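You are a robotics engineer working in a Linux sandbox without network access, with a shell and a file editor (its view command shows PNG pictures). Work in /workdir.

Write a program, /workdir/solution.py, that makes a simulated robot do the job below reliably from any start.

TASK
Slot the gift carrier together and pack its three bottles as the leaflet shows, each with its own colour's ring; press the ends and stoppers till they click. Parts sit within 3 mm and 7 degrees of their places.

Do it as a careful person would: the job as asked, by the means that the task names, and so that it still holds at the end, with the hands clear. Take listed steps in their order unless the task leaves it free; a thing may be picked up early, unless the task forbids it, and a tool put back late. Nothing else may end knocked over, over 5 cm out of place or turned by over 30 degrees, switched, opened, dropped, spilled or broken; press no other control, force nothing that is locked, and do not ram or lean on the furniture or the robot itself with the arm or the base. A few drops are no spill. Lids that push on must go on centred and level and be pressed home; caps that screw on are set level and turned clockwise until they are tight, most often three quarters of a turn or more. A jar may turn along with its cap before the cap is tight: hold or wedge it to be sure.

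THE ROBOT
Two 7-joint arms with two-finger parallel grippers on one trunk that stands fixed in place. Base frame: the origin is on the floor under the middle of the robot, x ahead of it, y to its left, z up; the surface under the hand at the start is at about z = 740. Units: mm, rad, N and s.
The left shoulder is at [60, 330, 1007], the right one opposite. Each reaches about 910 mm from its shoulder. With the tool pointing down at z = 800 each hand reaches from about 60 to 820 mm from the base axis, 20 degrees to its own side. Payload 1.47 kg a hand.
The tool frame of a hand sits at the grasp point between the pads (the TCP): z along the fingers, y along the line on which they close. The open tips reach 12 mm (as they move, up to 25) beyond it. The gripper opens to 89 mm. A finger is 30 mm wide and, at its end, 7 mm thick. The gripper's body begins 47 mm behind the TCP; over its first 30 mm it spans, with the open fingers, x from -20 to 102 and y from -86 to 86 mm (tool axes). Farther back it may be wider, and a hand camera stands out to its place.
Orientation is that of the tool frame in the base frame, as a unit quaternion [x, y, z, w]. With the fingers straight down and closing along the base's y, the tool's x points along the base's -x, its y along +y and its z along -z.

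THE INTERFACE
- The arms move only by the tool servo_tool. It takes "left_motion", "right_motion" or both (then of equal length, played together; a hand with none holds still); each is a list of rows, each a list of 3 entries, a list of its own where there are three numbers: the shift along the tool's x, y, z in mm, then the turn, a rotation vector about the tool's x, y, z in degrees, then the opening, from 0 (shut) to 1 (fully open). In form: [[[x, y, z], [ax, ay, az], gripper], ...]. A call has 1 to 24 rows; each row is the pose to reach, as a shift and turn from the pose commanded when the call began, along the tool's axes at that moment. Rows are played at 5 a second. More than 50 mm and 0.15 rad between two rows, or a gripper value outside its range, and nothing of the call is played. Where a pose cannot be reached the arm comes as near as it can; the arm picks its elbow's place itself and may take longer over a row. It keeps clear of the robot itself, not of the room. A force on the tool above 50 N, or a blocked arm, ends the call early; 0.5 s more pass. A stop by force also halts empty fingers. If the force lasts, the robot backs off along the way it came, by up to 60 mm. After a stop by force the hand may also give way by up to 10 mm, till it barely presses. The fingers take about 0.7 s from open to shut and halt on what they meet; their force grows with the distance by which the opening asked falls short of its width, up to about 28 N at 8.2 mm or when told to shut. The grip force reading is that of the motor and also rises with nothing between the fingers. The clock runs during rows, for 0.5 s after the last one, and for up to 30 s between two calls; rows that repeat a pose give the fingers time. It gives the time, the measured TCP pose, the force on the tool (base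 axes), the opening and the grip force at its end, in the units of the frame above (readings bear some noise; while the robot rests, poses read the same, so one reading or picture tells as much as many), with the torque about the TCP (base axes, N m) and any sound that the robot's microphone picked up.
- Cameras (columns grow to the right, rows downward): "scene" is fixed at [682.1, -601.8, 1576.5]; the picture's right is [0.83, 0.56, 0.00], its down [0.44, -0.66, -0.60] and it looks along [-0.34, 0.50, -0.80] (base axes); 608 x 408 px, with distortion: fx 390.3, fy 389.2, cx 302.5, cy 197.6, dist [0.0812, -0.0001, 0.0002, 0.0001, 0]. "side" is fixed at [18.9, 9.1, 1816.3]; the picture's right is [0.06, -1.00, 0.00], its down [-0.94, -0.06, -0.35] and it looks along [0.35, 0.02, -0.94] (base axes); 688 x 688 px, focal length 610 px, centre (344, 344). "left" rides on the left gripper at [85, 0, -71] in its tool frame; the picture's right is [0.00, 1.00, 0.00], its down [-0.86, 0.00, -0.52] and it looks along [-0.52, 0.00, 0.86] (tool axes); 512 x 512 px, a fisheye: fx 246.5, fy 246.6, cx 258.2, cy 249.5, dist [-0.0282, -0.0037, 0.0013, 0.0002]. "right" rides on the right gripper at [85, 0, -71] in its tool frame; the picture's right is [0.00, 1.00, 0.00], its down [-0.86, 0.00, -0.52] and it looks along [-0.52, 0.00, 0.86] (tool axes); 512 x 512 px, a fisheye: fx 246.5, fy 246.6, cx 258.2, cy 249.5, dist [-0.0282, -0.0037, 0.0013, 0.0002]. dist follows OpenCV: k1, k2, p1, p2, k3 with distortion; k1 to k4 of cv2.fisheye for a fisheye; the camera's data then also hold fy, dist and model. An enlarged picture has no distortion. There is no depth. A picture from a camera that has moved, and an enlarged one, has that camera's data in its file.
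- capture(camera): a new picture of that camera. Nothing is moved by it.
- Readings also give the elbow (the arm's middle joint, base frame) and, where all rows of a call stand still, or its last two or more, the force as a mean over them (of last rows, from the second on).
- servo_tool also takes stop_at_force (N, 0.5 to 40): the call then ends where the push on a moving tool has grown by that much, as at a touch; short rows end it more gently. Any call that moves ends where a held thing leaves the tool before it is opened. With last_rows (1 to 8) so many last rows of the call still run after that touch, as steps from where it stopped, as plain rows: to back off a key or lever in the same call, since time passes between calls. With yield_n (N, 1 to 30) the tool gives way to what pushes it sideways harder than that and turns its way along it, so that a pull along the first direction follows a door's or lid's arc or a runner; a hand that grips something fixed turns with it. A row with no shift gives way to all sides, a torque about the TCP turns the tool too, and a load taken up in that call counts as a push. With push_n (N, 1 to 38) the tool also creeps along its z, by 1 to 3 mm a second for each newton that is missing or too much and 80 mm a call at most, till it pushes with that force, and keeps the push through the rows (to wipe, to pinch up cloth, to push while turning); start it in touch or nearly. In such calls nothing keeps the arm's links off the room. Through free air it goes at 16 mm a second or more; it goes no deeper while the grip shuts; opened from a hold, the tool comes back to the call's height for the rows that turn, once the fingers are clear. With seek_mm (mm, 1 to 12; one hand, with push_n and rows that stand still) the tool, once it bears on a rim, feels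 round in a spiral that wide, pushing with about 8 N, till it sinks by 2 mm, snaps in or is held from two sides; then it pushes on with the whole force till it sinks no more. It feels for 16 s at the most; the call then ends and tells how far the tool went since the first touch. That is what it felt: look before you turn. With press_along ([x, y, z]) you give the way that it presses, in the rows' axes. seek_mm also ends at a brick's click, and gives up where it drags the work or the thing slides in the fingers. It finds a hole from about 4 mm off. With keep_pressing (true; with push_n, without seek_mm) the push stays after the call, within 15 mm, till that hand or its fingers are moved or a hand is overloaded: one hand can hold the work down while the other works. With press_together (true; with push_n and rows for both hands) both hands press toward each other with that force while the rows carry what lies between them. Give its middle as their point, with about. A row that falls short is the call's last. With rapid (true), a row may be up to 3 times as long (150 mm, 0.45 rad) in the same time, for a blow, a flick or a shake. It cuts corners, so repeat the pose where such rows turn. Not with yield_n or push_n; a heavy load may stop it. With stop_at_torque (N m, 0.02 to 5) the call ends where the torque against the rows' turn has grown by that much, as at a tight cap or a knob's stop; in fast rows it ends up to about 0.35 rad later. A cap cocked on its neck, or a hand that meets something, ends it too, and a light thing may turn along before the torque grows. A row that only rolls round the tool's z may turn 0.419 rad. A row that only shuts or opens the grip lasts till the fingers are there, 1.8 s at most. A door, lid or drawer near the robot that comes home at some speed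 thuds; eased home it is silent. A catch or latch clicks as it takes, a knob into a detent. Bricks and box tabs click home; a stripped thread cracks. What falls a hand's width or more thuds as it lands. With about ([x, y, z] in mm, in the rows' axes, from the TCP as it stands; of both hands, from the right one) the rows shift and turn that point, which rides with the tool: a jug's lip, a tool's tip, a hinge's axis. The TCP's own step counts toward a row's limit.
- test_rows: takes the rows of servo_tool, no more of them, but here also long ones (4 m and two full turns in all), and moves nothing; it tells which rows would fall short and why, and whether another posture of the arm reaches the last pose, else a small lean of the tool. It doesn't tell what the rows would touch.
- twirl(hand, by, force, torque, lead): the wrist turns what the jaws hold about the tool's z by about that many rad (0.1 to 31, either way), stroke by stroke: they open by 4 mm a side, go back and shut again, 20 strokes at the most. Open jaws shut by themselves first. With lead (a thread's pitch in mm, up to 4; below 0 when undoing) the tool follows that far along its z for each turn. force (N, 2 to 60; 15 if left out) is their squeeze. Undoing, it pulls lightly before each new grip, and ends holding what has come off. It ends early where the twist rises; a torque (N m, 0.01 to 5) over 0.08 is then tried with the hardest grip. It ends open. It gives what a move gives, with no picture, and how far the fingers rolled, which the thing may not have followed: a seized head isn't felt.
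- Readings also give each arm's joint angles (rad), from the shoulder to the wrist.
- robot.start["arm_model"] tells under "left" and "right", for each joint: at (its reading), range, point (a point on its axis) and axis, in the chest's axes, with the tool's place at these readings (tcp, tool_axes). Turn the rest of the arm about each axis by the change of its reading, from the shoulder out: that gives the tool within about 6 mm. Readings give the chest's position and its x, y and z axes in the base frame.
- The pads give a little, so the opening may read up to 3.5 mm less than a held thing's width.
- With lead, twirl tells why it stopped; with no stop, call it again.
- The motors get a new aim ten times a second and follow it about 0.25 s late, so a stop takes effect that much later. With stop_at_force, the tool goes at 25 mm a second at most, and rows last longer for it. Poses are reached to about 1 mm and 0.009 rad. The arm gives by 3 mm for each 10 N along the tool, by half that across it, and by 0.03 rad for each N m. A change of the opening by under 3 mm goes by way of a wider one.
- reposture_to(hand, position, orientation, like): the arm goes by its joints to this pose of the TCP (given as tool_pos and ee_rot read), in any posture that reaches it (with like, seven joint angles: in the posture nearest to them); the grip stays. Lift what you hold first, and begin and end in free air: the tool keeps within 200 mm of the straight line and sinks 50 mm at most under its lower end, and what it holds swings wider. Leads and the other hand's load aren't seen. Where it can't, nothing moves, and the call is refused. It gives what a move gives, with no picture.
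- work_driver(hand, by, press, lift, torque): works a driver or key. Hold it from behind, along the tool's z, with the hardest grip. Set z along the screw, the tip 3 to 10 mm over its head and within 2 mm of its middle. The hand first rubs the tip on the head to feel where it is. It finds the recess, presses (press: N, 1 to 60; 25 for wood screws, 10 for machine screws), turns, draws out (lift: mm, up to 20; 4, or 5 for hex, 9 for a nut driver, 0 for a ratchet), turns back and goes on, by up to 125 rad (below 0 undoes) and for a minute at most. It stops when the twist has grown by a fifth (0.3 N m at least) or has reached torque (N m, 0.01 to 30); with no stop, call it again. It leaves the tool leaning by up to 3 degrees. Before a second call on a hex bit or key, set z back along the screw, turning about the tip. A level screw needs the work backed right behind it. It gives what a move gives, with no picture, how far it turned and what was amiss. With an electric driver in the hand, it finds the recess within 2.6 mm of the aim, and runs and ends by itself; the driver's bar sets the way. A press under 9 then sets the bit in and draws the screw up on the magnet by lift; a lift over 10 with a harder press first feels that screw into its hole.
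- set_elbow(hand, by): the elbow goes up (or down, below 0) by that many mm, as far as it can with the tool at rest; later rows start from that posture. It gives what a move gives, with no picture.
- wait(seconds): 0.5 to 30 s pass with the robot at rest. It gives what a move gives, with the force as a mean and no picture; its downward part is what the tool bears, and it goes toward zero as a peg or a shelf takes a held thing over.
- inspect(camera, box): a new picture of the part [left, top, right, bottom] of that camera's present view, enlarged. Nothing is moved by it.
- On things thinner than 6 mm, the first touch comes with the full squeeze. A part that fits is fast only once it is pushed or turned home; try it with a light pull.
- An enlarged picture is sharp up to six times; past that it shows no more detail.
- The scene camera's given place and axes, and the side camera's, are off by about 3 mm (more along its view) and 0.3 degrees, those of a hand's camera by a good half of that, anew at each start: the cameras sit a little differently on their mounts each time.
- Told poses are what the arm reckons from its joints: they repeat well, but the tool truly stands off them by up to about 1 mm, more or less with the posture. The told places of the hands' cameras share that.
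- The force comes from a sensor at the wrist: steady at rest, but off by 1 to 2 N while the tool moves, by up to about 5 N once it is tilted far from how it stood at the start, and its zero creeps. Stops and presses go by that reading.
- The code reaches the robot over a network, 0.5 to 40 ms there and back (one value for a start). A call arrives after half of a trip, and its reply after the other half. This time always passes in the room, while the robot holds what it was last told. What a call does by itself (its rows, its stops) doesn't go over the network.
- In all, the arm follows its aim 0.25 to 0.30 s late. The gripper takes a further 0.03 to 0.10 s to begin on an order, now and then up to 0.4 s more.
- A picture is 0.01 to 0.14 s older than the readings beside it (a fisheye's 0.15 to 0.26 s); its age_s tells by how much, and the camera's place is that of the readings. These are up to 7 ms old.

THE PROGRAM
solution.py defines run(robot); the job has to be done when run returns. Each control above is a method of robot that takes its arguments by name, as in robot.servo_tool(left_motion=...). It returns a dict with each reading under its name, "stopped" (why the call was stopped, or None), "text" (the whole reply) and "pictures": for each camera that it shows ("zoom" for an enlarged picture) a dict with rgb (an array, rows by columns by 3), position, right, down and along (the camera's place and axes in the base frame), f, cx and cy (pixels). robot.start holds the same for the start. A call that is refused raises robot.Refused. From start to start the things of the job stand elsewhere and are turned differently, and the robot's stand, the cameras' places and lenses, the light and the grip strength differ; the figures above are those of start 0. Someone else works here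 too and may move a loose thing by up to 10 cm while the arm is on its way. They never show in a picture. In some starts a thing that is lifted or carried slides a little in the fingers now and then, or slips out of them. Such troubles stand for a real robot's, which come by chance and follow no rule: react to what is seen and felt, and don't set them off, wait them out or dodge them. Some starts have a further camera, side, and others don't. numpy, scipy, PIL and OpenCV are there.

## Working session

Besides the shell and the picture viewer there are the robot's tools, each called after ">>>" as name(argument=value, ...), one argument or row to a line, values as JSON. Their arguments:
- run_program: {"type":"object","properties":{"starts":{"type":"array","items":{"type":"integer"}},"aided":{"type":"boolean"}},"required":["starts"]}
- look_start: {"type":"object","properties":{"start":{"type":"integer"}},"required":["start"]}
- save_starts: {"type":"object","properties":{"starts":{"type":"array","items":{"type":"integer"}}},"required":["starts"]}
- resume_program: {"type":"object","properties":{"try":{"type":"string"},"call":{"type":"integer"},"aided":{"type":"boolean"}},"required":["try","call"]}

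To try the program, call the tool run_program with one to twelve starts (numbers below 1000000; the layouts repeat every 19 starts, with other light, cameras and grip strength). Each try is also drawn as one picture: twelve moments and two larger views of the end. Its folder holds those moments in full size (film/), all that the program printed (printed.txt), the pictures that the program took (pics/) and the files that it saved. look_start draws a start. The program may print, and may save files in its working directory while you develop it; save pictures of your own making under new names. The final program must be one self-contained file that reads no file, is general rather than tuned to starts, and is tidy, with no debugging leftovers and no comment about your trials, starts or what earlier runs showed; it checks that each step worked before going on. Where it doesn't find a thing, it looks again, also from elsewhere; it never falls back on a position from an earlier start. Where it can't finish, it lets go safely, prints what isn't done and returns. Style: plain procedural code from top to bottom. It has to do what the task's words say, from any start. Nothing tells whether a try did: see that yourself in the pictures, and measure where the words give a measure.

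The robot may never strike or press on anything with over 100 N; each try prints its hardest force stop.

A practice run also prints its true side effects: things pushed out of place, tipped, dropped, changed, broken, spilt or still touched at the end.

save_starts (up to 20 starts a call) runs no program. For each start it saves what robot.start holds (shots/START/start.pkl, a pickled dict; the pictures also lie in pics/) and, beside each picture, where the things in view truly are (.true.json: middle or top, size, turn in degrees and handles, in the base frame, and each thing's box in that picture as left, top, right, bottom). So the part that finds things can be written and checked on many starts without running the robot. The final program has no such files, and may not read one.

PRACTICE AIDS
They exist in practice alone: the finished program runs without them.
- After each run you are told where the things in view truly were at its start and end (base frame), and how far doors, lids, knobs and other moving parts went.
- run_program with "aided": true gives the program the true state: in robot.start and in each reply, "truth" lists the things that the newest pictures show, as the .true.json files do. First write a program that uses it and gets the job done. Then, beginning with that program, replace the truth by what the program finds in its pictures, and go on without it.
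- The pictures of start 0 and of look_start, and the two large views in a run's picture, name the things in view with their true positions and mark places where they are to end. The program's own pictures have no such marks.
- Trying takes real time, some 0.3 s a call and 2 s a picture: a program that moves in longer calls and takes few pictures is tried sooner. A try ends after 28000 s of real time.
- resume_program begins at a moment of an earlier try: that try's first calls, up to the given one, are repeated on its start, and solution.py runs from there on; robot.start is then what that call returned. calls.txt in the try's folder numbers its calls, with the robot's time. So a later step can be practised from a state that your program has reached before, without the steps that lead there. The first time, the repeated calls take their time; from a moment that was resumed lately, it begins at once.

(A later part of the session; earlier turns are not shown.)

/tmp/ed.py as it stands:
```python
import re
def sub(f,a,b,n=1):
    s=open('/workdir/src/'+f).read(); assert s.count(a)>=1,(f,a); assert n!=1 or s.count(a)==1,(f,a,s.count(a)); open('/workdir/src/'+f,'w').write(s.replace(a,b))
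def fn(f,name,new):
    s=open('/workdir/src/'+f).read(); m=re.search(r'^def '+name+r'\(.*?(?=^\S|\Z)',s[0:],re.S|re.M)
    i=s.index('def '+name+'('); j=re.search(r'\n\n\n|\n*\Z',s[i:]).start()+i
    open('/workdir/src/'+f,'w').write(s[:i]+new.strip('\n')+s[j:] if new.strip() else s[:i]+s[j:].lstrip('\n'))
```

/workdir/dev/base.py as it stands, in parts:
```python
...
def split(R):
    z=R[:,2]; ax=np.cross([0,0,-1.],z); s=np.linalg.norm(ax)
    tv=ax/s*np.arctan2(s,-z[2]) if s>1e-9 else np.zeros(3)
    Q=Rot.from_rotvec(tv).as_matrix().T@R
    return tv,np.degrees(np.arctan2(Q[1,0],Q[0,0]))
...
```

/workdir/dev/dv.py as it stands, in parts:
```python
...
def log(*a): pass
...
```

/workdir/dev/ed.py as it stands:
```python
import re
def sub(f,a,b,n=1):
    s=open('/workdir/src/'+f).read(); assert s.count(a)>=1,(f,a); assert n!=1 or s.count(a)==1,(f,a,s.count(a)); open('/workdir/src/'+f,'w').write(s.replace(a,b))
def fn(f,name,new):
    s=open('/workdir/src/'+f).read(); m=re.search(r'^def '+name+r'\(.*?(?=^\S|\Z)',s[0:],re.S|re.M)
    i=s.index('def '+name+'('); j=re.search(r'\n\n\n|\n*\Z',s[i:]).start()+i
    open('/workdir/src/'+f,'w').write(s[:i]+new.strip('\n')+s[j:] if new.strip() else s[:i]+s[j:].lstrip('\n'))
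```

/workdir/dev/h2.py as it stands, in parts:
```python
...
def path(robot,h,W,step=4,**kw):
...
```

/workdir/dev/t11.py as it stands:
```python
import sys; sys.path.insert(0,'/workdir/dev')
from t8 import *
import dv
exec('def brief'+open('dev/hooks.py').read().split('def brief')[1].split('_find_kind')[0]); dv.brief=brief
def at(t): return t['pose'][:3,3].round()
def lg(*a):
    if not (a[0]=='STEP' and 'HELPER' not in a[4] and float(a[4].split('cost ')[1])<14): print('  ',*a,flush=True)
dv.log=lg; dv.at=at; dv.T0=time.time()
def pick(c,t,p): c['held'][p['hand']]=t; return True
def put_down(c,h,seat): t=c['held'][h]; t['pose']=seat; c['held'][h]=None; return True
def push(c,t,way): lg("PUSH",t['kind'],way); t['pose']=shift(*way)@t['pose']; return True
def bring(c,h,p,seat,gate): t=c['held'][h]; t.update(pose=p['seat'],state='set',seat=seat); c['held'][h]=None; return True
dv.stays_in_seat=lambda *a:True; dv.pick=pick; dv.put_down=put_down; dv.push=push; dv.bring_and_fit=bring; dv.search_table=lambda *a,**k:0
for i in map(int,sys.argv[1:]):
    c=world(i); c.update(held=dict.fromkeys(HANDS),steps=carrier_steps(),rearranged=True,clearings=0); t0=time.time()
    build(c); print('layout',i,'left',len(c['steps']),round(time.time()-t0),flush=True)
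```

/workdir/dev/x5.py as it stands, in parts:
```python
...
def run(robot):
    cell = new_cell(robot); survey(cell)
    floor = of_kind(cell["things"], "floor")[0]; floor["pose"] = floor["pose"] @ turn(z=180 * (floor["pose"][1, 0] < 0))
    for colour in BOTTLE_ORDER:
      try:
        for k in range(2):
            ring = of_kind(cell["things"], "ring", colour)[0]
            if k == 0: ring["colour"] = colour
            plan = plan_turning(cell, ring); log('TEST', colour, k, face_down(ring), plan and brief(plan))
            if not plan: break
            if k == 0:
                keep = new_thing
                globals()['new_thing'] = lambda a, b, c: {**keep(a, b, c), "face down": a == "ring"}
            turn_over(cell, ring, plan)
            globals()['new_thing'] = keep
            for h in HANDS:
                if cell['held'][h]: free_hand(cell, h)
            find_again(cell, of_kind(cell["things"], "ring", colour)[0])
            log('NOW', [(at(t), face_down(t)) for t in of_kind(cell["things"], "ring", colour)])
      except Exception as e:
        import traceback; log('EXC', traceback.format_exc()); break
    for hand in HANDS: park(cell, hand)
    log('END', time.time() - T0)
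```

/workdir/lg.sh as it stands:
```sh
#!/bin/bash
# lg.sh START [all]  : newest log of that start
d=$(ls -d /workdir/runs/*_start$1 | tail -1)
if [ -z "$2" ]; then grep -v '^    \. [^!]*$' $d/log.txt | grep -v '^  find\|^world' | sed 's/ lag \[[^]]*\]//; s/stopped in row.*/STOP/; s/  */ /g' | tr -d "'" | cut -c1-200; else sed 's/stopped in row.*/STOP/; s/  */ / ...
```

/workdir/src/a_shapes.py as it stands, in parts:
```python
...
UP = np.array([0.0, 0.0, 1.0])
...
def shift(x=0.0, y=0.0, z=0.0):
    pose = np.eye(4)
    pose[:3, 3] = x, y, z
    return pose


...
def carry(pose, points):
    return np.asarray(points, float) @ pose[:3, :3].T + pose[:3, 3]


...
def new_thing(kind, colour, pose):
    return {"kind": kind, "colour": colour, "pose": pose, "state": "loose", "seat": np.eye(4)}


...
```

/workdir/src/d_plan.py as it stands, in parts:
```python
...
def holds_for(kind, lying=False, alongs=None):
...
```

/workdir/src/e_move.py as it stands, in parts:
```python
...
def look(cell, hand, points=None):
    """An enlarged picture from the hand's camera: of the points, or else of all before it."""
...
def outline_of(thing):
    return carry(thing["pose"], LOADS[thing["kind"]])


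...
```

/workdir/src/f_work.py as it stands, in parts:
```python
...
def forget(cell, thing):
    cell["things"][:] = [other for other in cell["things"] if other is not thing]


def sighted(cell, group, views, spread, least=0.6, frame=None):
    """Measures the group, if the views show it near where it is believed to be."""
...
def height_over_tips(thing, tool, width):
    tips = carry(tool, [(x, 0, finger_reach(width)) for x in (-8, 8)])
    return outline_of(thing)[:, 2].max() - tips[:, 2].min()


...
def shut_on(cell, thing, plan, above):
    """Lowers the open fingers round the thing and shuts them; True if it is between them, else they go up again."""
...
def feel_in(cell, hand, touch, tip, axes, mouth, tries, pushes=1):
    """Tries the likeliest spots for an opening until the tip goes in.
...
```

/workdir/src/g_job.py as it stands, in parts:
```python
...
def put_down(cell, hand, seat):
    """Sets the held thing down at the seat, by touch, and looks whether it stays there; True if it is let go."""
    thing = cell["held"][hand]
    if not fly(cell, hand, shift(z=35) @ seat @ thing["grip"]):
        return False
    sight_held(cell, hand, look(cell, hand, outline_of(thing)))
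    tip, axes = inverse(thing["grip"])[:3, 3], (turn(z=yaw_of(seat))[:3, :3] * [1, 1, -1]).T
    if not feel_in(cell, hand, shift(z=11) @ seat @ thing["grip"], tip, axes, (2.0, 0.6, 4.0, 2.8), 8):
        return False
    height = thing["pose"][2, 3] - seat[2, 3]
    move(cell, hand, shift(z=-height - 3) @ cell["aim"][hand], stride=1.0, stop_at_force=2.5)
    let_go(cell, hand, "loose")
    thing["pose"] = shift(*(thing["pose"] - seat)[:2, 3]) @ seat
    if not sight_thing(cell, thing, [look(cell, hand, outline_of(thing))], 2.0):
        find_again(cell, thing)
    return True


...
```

```bash
cd /workdir && ./lg.sh 13 | sed -n '/TEST/,$p' | grep -v "stopper\|peg\|bottle 1" | cut -c1-150 | head -50; ./lg.sh 13 all | grep -A22 -m1 'TEST' | grep '^ \. ' | cut -c1-140 | tail -14
```

```text
TEST red 0 False right tilt 0 at [0. 0. 2.] turn 0 open 62.0 drop None cost 0.0
 see v22 ring 1 met 0.94 share 1.00 (667.8,-362.0,740.9) [ 0.9 -0.5 0.9 -0. 0. 0. ] 
 see v23 ring 1 met 0.89 share 1.00 (667.8,-362.0,741.3) [ 0. 0. 0.4 0. 0. -0. ] 
 see v25 ring 1 met 0.00 share 0.00 (430.1,-5.6,944.8,L90.0) [-0. 0. 0. -0. -0. 0.] 
 held v26 ring [0.86 0.8 0.48 0.75 0.79] [-0.1 0.3 0.2 -0. -0.1 0. ] 
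 feel [0. 0.] [ 0.12 -0.3 5.23]
 . 201 r n10 force=2.5 [ 668.1 -361.5 766.8] F [ 0.4 -0.3 0.6] w 45.6 g 27.0 ! STOP
 see v27 ring 1 met 0.91 share 1.00 (668.0,-362.2,741.8) [ 0. -0.4 0.5 0. 0. -0. ] 
FOUND ring [(667.4,-361.7,740.4)] truth []
NOW [((667.4,-361.7,740.4), False)]
TEST red 1 False right tilt 0 at [0. 0. 2.] turn 0 open 62.0 drop None cost 0.0
 see v30 ring 1 met 0.88 share 1.00 (667.8,-361.7,740.9) [0.4 0. 0.5 0. 0. 0. ] 
 see v31 ring 1 met 0.90 share 1.00 (667.8,-361.7,740.6) [-0. -0. -0.3 0. 0. -0. ] 
 see v33 ring 1 met 0.00 share 0.00 (429.0,-6.6,945.4,L90.0) [ 0. 0. -0. -0. 0. 0.] 
 held v34 ring [0.86 0.78 0.49 0.74 0.78] [-0.3 0.3 -0.1 -0. -0.1 -0. ] 
 feel [0. 0.] [0.37 0.26 5. ]
 . 259 r n11 force=2.5 [ 668.5 -361.5 765.9] F [ 0.2 -0.4 0. ] w 45.6 g 28.0 ! STOP
 see v35 ring 1 met 0.90 share 1.00 (667.7,-361.7,740.5) [-0.2 0.1 -0.1 0. 0. -0. ] 
FOUND ring [(667.8,-361.8,740.0)] truth []
NOW [((667.8,-361.8,740.0), False)]
TEST yellow 0 False right tilt 0 at [0. 0. 2.] turn 315 open 62.0 drop None cost 0.0
 see v38 ring 1 met 0.89 share 1.00 (573.1,-20.0,740.9) [ 0.3 -0.8 0.9 0. 0. -0. ] 
 see v39 ring 1 met 0.88 share 1.00 (573.2,-20.0,741.3) [ 0.1 -0. 0.5 0. 0. 0. ] 
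 see v41 ring 1 met 0.00 share 0.00 (429.7,-6.1,944.7,L90.0) [ 0. -0. 0. 0. -0. 0.] 
 held v42 ring [0.79 0.75 0.47 0.7 0.74] [-0.3 0.2 0.2 -0. 0. -0. ] 
 feel [0. 0.] [-0.18 0.25 5.34]
 . 321 r n10 force=2.5 [573.9 -20.1 766.5] F [0. 0.3 0.4] w 45.1 g 28.7 ! STOP
 see v43 ring 1 met 0.88 share 1.00 (573.2,-19.5,741.7) [-0.5 0.1 0.4 0. 0. -0. ] 
FOUND ring [(573.2,-18.7,740.0)] truth []
NOW [((573.2,-18.7,740.0), False)]
TEST yellow 1 False right tilt 0 at [0. 0. 2.] turn 315 open 62.0 drop None cost 0.0
 see v46 ring 1 met 0.89 share 1.00 (573.9,-19.7,740.9) [ 0.7 -1. 0.9 0. 0. -0. ] 
 see v47 ring 1 met 0.87 share 1.00 (573.9,-19.8,741.4) [-0. -0.1 0.5 0. 0. 0. ] 
 see v49 ring 1 met 0.00 share 0.00 (429.8,-7.3,944.7,L90.0) [ 0. -0. 0. -0. 0. 0.] 
 held v50 ring [0.8 0.75 0.47 0.71 0.74] [-0.1 0.3 0.4 -0. 0. -0. ] 
 feel [0. 0.] [ 0. -0.36 5.19]
 . 396 r n10 force=2.5 [574.4 -20.2 766.3] F [ 0.6 -0.5 0.1] w 45.1 g 27.3 ! STOP
 see v51 ring 1 met 0.87 share 1.00 (573.4,-19.2,741.8) [-0.9 0.3 0.4 0. 0. -0. ] 
FOUND ring [(573.1,-19.1,740.0)] truth []
NOW [((573.1,-19.1,740.0), False)]
TEST blue 0 False right tilt 0 at [0. 0. 2.] turn 15 open 62.0 drop None cost 0.0
 see v54 ring 1 met 0.96 share 1.00 (476.6,-305.8,747.5) [ 1.4 0.2 0.7 -0. 0. -0. ] 
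 see v55 ring 1 met 0.91 share 1.00 (476.6,-305.9,747.4) [-0. -0.1 -0.2 0. 0. -0. ] 
 see v57 ring 1 met 0.00 share 0.00 (429.8,-6.6,945.6,L90.0) [ 0. -0. 0. -0. -0. 0.] 
 held v58 ring [0.84 0.78 0.49 0.75 0.78] [-0.2 0.3 0.2 0. 0. 0. ] 
 feel [0. 0.] [ 0.14 -0.04 5.34]
 . 464 r n10 force=2.5 [ 476.9 -305.6 772.8] F [ 0.8 -1.1 0.9] w 45.6 g 27.3 ! STOP
 see v59 ring 1 met 0.89 share 1.00 (476.5,-306.1,746.6) [-0.7 0. -0.7 0. -0. -0. ] 
FOUND ring [(476.3,-306.0,746.2)] truth []
NOW [((476.3,-306.0,746.2), False)]
 . 159 r n5 force=7 [ 667.7 -361.8 766.7] lag [-0.1 -0.2 -0.2 0. -0.1 -0.1] F [-0.2 -0.5 0.2] w 61.9 g 0.1
 . 161 r n4 [ 667.7 -361.8 766.8] lag [-0.1 -0.2 -0.3 0. -0.1 -0.1] F [-0.1 -0.5 0.2] w 45.6 g 27.7
 . 163 r n7 force=20 [ 667.6 -362. 795.8] lag [-0.2 0. -1.2 0. -0.1 -0.1] F [ 0.1 -0.3 -0.1] w 45.6 g 27.7
 . 168 r n20 [ 429.8 -249.8 944.9] lag [ 0.2 -0.2 0.1 -0.2 -0.2 0.2] F [ 0.3 -0.3 0.2] w 45.6 g 28.3
 . 172 r n16 [430.1 -19.1 944.7] lag [-0.3 0.1 0.9 -0.1 -0.1 -0. ] F [ 0.2 -1.1 1.9] w 45.6 g 27.8
 . 174 l n10 [430.1 249.8 953.6] lag [ 0.1 0.2 0.2 0.1 -0. -0. ] F [ 0.4 0.2 -0.4] w 63.6 g 0.1
 . 176 l n3 [430.1 250.1 944.9] lag [ 0.1 -0.1 0.1 0.1 0.1 -0. ] F [ 0.6 0.5 -0.4] w 63.6 g 0.0
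 . 179 l n16 [430.2 89.6 945.3] lag [ 0.2 0.3 0.4 -0.2 -0.2 0. ] F [ 0.8 0.8 -0.5] w 63.6 g 0.0
 . 183 l n14 [430. 250.2 945.4] lag [ 0. -0.2 -0.4 0.1 0.2 -0.1] F [ 0.4 0.3 -0.4] w 63.6 g 0.1
 . 187 r n18 [ 430.8 -250. 945. ] lag [ 0. 0.8 0. -0.2 0.3 -0. ] F [ 0. -0.4 -0.2] w 45.6 g 27.4
 . 190 l n11 [ 340.3 410.5 1129.9] lag [ 0.3 -0.5 0.1 0. -0.2 -0.1] F [ 0.3 0.6 -0.4] w 63.6 g 0.0
 . 194 r n16 [ 667.4 -362.2 940.4] lag [-0.3 0.2 0.1 -0.1 0.1 -0.2] F [ 0.1 -0.6 0.3] w 45.6 g 27.0
 . 196 r n8 [ 667.6 -361.7 801.9] lag [-0.1 -0.3 -0.1 -0.1 -0.1 0.2] F [ 0.3 -0.4 0.2] w 45.6 g 27.7
 . 198 r n3 [ 667.8 -361.5 781.3] lag [ 0. -0.3 -0.3 -0.1 -0.2 0.2] F [ 0. -0.7 0.4] w 45.6 g 27.2
```

```bash
cd /workdir && python3 - <<'E'
import sys; sys.path.insert(0,'dev')
from ed import *
fn('f_work.py','take_from_front','''
def take_from_front(cell, hand, ring):
    """Takes a ring that the other hand holds out toward this one; True if the fingers have it."""
    plan = dict(holds_for("ring")[0], hand=hand, turn=0, opening=cell["opening"][hand])
    pose = cell["aim"][hand] @ inverse(plan["grip"])
    pose[:3, 3] = carry(ring["pose"], 12 * UP)
    upright = new_thing("ring", ring["colour"], pose)
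    forget(cell, ring)
    taken = (sighted(cell, [upright], [look(cell, hand, outline_of(upright))], (2.5, 2.5, 1.5, 0.4, 0.4, 0.05), 0.45)
             and shut_on(cell, upright, plan, shift(*25 * pose[:3, 2])))
    upright["rested"] = ring["rested"]
    cell["things"].append(upright if taken else ring)
    return taken
''')
E
sed -i 's/for colour in BOTTLE_ORDER:/for colour in BOTTLE_ORDER[:2]:/' dev/x5.py; ./mk.sh dev/x5.py
```

```text
2327 solution.py
```

>>> run_program(
  starts=[13],
  aided=true,
)

```text
start 13: the program ran to its end; ended at 592 s after 333 calls; force stops 0; side effects: none; picture: runs/035_start13/film.png
truly, at the start (base frame, mm): carrier floor middle [384.0, 53.0, 748.0], turned 33.0 degrees; carrier side middle [327.0, 295.0, 771.0], turned -90.0 degrees; carrier divider middle [525.0, 299.0, 772.0], turned -90.0 degrees; handle peg middle [624.0, 364.0, 757.0], turned -21.0 degrees; carrier side middle [372.0, 295.0, 771.0], turned -90.0 degrees; carrier divider middle [525.0, 253.0, 772.0], turned -90.0 degrees; handle peg middle [422.0, 340.0, 763.0], turned 22.0 degrees; handle bar middle [448.0, 438.0, 746.0], turned -179.0 degrees; red gift bottle middle [435.0, -99.0, 815.0], turned -66.0 degrees; red neck ring middle [667.0, -362.0, 746.0], turned 53.0 degrees; yellow gift bottle middle [569.0, -493.0, 815.0], turned 37.0 degrees; yellow neck ring middle [572.0, -19.0, 746.0], turned 54.0 degrees; blue gift bottle middle [530.0, -205.0, 821.0], turned -90.0 degrees; blue neck ring middle [475.0, -306.0, 752.0], turned -172.0 degrees; carrier end middle [525.0, 395.0, 853.0], turned -90.0 degrees; carrier end middle [525.0, 347.0, 853.0], turned -90.0 degrees
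truly, at the end (base frame, mm): carrier floor middle [384.0, 53.0, 748.0], turned 33.0 degrees; carrier side middle [327.0, 295.0, 771.0], turned -90.0 degrees; carrier divider middle [525.0, 299.0, 772.0], turned -90.0 degrees; handle peg middle [624.0, 364.0, 757.0], turned -21.0 degrees; carrier side middle [372.0, 295.0, 771.0], turned -90.0 degrees; carrier divider middle [525.0, 253.0, 772.0], turned -90.0 degrees; handle peg middle [422.0, 340.0, 763.0], turned 22.0 degrees; handle bar middle [448.0, 438.0, 746.0], turned -179.0 degrees; red gift bottle middle [435.0, -97.0, 815.0], turned -67.0 degrees; red neck ring middle [548.0, -92.0, 746.0], turned 107.0 degrees; yellow gift bottle middle [569.0, -493.0, 815.0], turned 37.0 degrees; yellow neck ring middle [660.0, 419.0, 746.0], turned -115.0 degrees; blue gift bottle middle [530.0, -205.0, 821.0], turned -90.0 degrees; blue neck ring middle [475.0, -306.0, 752.0], turned -172.0 degrees; carrier end middle [525.0, 395.0, 853.0], turned -90.0 degrees; carrier end middle [525.0, 347.0, 853.0], turned -90.0 degrees
```

```bash
cd /workdir && ./lg.sh 13 | sed -n '/TEST/,$p' | grep -v "stopper\|peg\|bottle 1" | cut -c1-150 | head -44; ./lg.sh 13 all | grep -A24 -m1 'TEST' | grep '^ \. ' | cut -c1-140 | tail -9
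```

```text
TEST red 0 False right tilt 0 at [0. 0. 2.] turn 0 open 62.0 drop None cost 0.0
 see v22 ring 1 met 0.90 share 1.00 (667.5,-361.8,740.8) [ 0.1 -0.5 0.7 -0. 0. 0. ] err [0.5 0.2 0.8]
 see v23 ring 1 met 0.89 share 1.00 (667.6,-361.8,741.0) [ 0. -0. 0.2 0. 0. -0. ] err [0.6 0.2 1. ]
 see v25 ring 1 met 0.82 share 1.00 (429.8,-6.0,945.3,L90.0) [-0.1 0.7 0.7 -0. 0.1 0. ] err [-0.2 0. 0.3] tilt 90
 held v26 ring [0.78 0.69 0.46 0.69 0.7 ] [-0.3 0.3 -0.1 -0.1 -0.2 0. ] err [0.5 0.3 0.7] tilt 179
 feel [0. 0.] [-0.67 -0.3 5.37]
 . 212 l n10 force=2.5 [547.8 -91.5 766.1] F [ 0.2 1. -0.1] w 45.6 g 27.9 ! STOP
 see v27 ring 1 met 0.83 share 1.00 (547.3,-91.4,739.2) [-0.2 0.9 -0.8 0. 0. 0. ] err [ 0.3 0.6 -0.8] tilt 180
 see v29 ring 1 met 0.48 share 1.00 (572.8,-18.9,739.7) [-0.1 -0.1 -0.3 -0. 0. 0. ] err [ 0.8 0.1 -0.3]
FOUND ring [(548.3,-91.8,740.0)err [1.3 0.2 0. ] tilt 180] truth [([547.0, -92.0, 746.0], -78.0, 180), ([572.0, -19.0, 746.0], 54.0, 0), ([475.0, -306
NOW [((548.3,-91.8,740.0), True)]
TEST red 1 True right tilt 0 at [0. 0. 2.] turn 60 open 62.0 drop None cost 0.0
 see v30 ring 1 met 0.79 share 1.00 (548.0,-91.6,740.0) [-0.3 0.2 0. -0. 0. -0. ] err [1. 0.4 0. ] tilt 180
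 see v31 ring 1 met 0.80 share 1.00 (548.0,-91.7,739.9) [ 0.1 -0.1 -0.1 -0. 0. -0. ] err [ 1. 0.3 -0.1] tilt 180
 see v33 ring 1 met 0.91 share 1.00 (429.3,-5.9,945.0,L90.0) [ 0.2 0.5 0.9 -0. 0.2 0. ] err [ 0.3 1.1 -0. ] tilt 90
 held v34 ring [0.85 0.83 0.51 0.77 0.81] [-0.1 0.4 0.3 -0.1 -0.2 -0. ] err [0.1 0.6 1.2]
 feel [0. 0.] [ 0.17 -0.62 5.22]
 . 283 l n10 force=2.5 [548.2 -91.3 766.3] F [ 0.6 0.9 -0.3] w 44.9 g 27.3 ! STOP
 see v35 ring 1 met 0.90 share 1.00 (548.3,-91.6,739.4) [ 0. 0.2 -0.5 0. 0. 0. ] err [ 0.3 0.4 -0.6]
 see v37 ring 1 met 0.48 share 1.00 (573.3,-18.8,738.9) [ 0.5 0.1 -0.8 0. 0. 0. ] err [ 1.3 0.2 -1.1]
FOUND ring [(549.0,-91.9,740.0)err [1. 0.1 0. ]] truth [([548.0, -92.0, 746.0], 107.0, 0), ([572.0, -19.0, 746.0], 54.0, 0), ([475.0, -306.0, 752.0], 
NOW [((549.0,-91.9,740.0), False)]
TEST yellow 0 False right tilt 0 at [0. 0. 2.] turn 45 open 62.0 drop None cost 0.0
 see v38 ring 1 met 0.89 share 1.00 (573.4,-18.8,740.2) [ 0.1 0. 1.3 -0. 0. -0. ] err [1.4 0.2 0.2]
 see v39 ring 1 met 0.90 share 1.00 (573.5,-18.8,740.6) [ 0.1 0. 0.4 -0. 0. -0. ] err [1.5 0.2 0.6]
 see v41 ring 1 met 0.80 share 1.00 (430.3,-5.7,945.1,L90.0) [ 0.1 0.6 0.7 -0.1 0.2 0. ] err [0.3 0.3 0.1] tilt 89
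 held v42 ring [0.7 0.64 0.45 0.63 0.65] [-0.2 0.3 -0.2 -0.1 -0.3 -0. ] err [0.4 0.4 0.9] tilt 179
 feel [0. 0.] [-0.44 -0.32 4.92]
 . 355 l n11 force=2.5 [573.6 -18.8 765.7] F [ 1. 1.1 -0.2] w 45.1 g 27.4 ! STOP
 see v43 ring 1 met 0.83 share 1.00 (572.4,-19.7,740.3) [-1.1 0.6 -0.4 0. 0. -0. ] err [-0.6 0.3 0.3] tilt 180
 see v45 ring 1 met 0.54 share 1.00 (548.4,-91.2,739.5) [-0.6 0.7 -0.5 -0. 0. 0. ] err [ 0.4 0.8 -0.5]
FOUND ring [(573.6,-18.9,740.0)err [0.6 1.1 0. ] tilt 180] truth [([548.0, -92.0, 746.0], 107.0, 0), ([573.0, -20.0, 746.0], -56.0, 180), ([475.0, -30
NOW [((573.6,-18.9,740.0), True)]
TEST yellow 1 True right tilt 0 at [0. 0. 2.] turn 45 open 62.0 drop None cost 0.0
 elbow right 22 [235.9, -275.0, 1241.0]
 see v46 ring 1 met 0.89 share 1.00 (574.0,-19.7,740.7) [ 0.4 -0.8 0.7 -0. 0. -0. ] err [1. 0.3 0.7] tilt 180
 see v47 ring 1 met 0.82 share 1.00 (573.8,-19.6,740.5) [-0.2 0.2 -0.2 -0. 0. 0. ] err [0.8 0.4 0.5] tilt 180
 see v49 ring 1 met 0.89 share 1.00 (429.7,-5.3,944.7,L90.0) [ 0.8 0.2 0.9 -0.1 0.2 0. ] err [0.7 0.7 0.7] tilt 90
 held v50 ring [0.57 0.53 0.29 0.72 0.52] [ -1.1 0.3 -11.1 -0. -1.6 0. ] err [-0.5 -0.1 0.2] tilt 1
 . 425 l n6 force=4.0 [574.3 -19.1 764.1] F [0.5 1.4 0.1] w 43.9 g 26.1 ! STOP
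 feel [0. 0.] [ 0.08 -0.45 1.14]
 . 431 l n5 force=4.0 [574.5 -19.1 764.1] F [0.5 1.3 0.1] w 43.9 g 26.4 ! STOP
 feel [0. 0.5] [ 0.23 -0.59 1.14]
 . 436 l n6 force=4.0 [574.3 -18.3 764.1] F [0.2 1.3 0. ] w 43.9 g 26.2 ! STOP
 . 182 l n16 [430.3 90.4 944.8] lag [ 0.3 -0.2 -0.4 -0. -0.1 -0.2] F [ 0.4 1.1 -0.4] w 63.6 g 0.0
 . 185 l n10 force=7 [429.5 19.2 944.8] lag [-0.3 -0.5 0. 0. 0.1 -0.2] F [ 0.6 1.1 -0.6] w 63.6 g 0.0
 . 187 l n4 [429.4 19.3 944.8] lag [-0.4 -0.5 -0.1 0. 0.1 -0.2] F [ 0.1 1.4 -0.4] w 45.6 g 28.5
 . 189 r n4 [429.3 -20.5 945.2] lag [ 0. -0.7 -0.5 0.1 -0.6 0.1] F [ 0.3 -1.4 4.9] w 60.4 g 0.0
 . 193 l n18 [430.9 250.3 945.9] lag [ 0.9 -0.3 -0.9 -0. 0.1 -0.1] F [ 0.6 0.3 -0.1] w 45.6 g 27.9
 . 197 r n18 [ 430.4 -250.1 943.9] lag [-0.1 0.4 1.1 0. 0.2 0.1] F [ 0. -0.6 0.6] w 60.4 g 0.0
 . 201 r n16 [ 339.8 -450.8 1128.2] lag [-0.2 0.8 1.8 -0.1 0.2 -0.3] F [ 0.3 -0.2 0. ] w 60.4 g 0.2
 . 205 l n13 [547.2 -92.1 940.3] lag [-0.6 -0.2 -0. 0.1 0.3 0.1] F [ 0.5 0.8 -0.5] w 45.6 g 28.0
 . 207 l n8 [547.1 -91.6 799.9] lag [-0.2 -0.6 0.4 -0.1 0. 0.1] F [ 0.3 0.9 -0.6] w 45.6 g 27.9
```

```bash
cd /workdir; ./lg.sh 13 all | grep -B7 -A12 'see v49' | cut -c1-150; ./lg.sh 13 | sed -n '/held v50/,$p' | grep -v "feel\|STOP" | cut -c1-150 | head
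```

```text
 . 380 r n4 [573.2 -18.8 765.5] lag [ 0.1 -0.9 0.1 0.2 0.1 -0.1] F [ 0.2 -0.8 -0.3] w 44.9 g 27.6
 . 381 r n7 force=20 [572.8 -18.8 794.2] lag [-0.2 -0.9 -0.6 0.1 0.2 -0.1] F [ 0.2 -0.6 -0.2] w 44.9 g 28.0
 . 385 r n15 [ 429.4 -249.5 945.6] lag [ 0.5 -0.6 -0.6 -0.1 -0.1 0.1] F [-0.3 -1. 0.1] w 44.9 g 27.6
 . 389 r n16 [428.9 -19.2 945.1] lag [ 0.1 -1.1 0.8 0.1 -0.2 0.1] F [ 0.3 -0.6 0.2] w 44.9 g 28.1
 . 392 l n10 [429.9 249.2 954. ] lag [-0.1 0.8 -0.2 0.2 0.1 0.1] F [ 0.7 1. -1.1] w 64.0 g 0.0
 . 393 l n3 [430.6 249.1 945.5] lag [ 0.6 0.9 -0.5 -0. -0.2 0.1] F [ 0.9 1.4 -0.8] w 64.0 g 0.1
 . 397 l n16 [430.3 89.9 945.6] lag [0.3 0.6 0.1 0.1 0.1 0.1] F [ 0.6 1.1 -1.2] w 64.0 g 0.1
 see v49 ring 1 met 0.89 share 1.00 (429.7,-5.3,944.7,L90.0) [ 0.8 0.2 0.9 -0.1 0.2 0. ] err [0.7 0.7 0.7] tilt 90
 . 400 l n10 force=7 [429.4 19.5 945.1] lag [-0.3 0.4 0.4 0.1 0.1 0.1] F [ 0.5 1.3 -0.8] w 64.0 g 0.1
 . 402 l n4 [429.1 19.6 944.9] lag [-0.6 0.2 0.3 0.2 0.1 0.1] F [ 0.2 1.2 -0.8] w 44.9 g 27.7
 . 403 r n4 [429.3 -19.6 945. ] lag [-0. -0.4 0.2 0.1 -0.2 0.1] F [ 0.5 -0.6 0.4] w 59.5 g 0.1
 . 408 l n18 [430.3 250.1 945.3] lag [ 0.3 -0.1 -0.3 -0.2 0. 0. ] F [ 0.7 1.2 -1. ] w 44.9 g 28.0
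 . 412 r n18 [ 430.4 -249. 945.2] lag [ 1. 0.4 -0.2 0. 0. 0.2] F [ 0.4 -1.1 -0.3] w 59.5 g 0.2
 . 415 r n16 [ 339.6 -450.3 1129.8] lag [-0.4 0.3 0.2 0.1 0.2 0.2] F [ 0.4 -0.5 -0.2] w 59.5 g 0.2
 . 419 l n11 [573.2 -20. 939.5] lag [-0.1 -0. 0.4 0.3 -0.2 -0.2] F [ 0.9 1.1 -0.6] w 44.4 g 26.4
 . 421 l n8 [572.8 -20.3 800. ] lag [-0.6 -0.1 0.3 -0. 0.1 -0.2] F [ 0.6 0.9 -0.8] w 43.9 g 26.7
 held v50 ring [0.57 0.53 0.29 0.72 0.52] [ -1.1 0.3 -11.1 -0. -1.6 0. ] err [-0.5 -0.1 0.2] tilt 1
 . 423 l n4 [573.4 -18.9 768. ] lag [-0.4 -0.3 0.2 0. -0.1 -0.2] F [ 0.5 1.3 -0.2] w 43.9 g 26.6
 . 424 l n2 [574.1 -18.9 768.5] lag [-0.1 -0.1 -0.3 0.1 -0.2 0. ] F [ 0.6 1.1 -0.5] w 43.9 g 26.7
 . 425 l n6 force=4.0 [574.3 -19.1 764.1] lag [-0. 0.2 -3.8 0. -0.2 0. ] F [0.5 1.4 0.1] w 43.9 g 26.1 ! STOP
 held v50 ring [0.57 0.53 0.29 0.72 0.52] [ -1.1 0.3 -11.1 -0. -1.6 0. ] err [-0.5 -0.1 0.2] tilt 1
 held v51 ring [0.84 0.78 0.53 0.75 0.77] [-0. 0.1 0.4 0. 0.1 -0. ] err [-0.4 -0.3 0.4] tilt 1
 held v52 ring [0.82 0.77 0.55 0.74 0.74] [-0.1 0.1 0.1 0. 0.1 -0. ] err [-0.8 0.6 0.5] tilt 1
 held v53 ring [0.78 0.74 0.51 0.74 0.74] [-1.3 0. -1.4 -0. -0. 0. ] err [ 0.7 1.9 -0.8] tilt 1
 see v55 end 1 met 0.75 share 0.96 (525.5,395.9,745.7,0.0) [ 0.1 0.1 -0.2 0. 0. 0. ] err [ 0.1 0.5 -0.3]
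 see v55 end 1 met 0.80 share 0.97 (525.1,347.6,745.2,0.3) [-0.7 0.1 -1.1 0.1 0. 0.4] err [-0.1 0.2 -0.8]
 see v55 peg 1 met 0.64 share 0.91 (624.2,364.9,740.8) [-0.2 0.4 -0.9 0. 0. 0. ] err [0.2 0.9 0.3]
FOUND ring [(660.5,419.7,740.0)err [0.5 0.7 0. ]] truth [([548.0, -92.0, 746.0], 107.0, 0), ([660.0, 419.0, 746.0], -115.0, 0), ([475.0, -306.0, 752.0
NOW [((660.5,419.7,740.0), False)]
END 649.0271987915039
```

```bash
cd /workdir && python3 - <<'E'
import sys; sys.path.insert(0,'dev')
from ed import *
sub('g_job.py','''    if not feel_in(cell, hand, shift(z=11) @ seat @ thing["grip"], tip, axes, (2.0, 0.6, 4.0, 2.8), 8):
        return False
    height = thing["pose"][2, 3] - seat[2, 3]
''','''    fall = max(0.0, height_over_tips(thing, cell["aim"][hand], thing["width"]) - np.ptp(outline_of(thing)[:, 2]))
    if not feel_in(cell, hand, shift(z=11 + fall) @ seat @ thing["grip"], tip, axes, (2.0, 0.6, 4.0, 2.8), 8):
        return False
    height = thing["pose"][2, 3] - seat[2, 3] - fall
''')
E
./mk.sh; python3 dev/t11.py 6 18 7 | grep layout; sed -i 's/^    if l.startswith(.STEP.):/    if l.startswith(" CHECK"): continue\n&/' dev/sm.sh; cat > dev/ok.py <<'E'
"""ok.py RUN : one line per start from the logs"""
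import sys,glob,re
for d in sorted(glob.glob(f'/workdir/runs/{sys.argv[1]}_start*')):
    t=open(d+'/log.txt').read(); p=open(d+'/printed.txt').read().strip()[:90]
    ev=[w+(str(n) if n>1 else '') for w in('FOUND','TURN','HELPER','ASIDE','PUSH','RAKE','COAXED','STUCK','NO ROUTE','EXC','thud') for n in [t.count(w)] if n]
    print(d.split('start')[1],'steps',t.count('STEP'),'regrips',t.count('REGRIP'),'feels',t.count(' feel '),*ev,'|',p)
E
```

```text
2304 solution.py
layout 6 left 0 26
layout 18 left 0 30
layout 7 left 0 68
```

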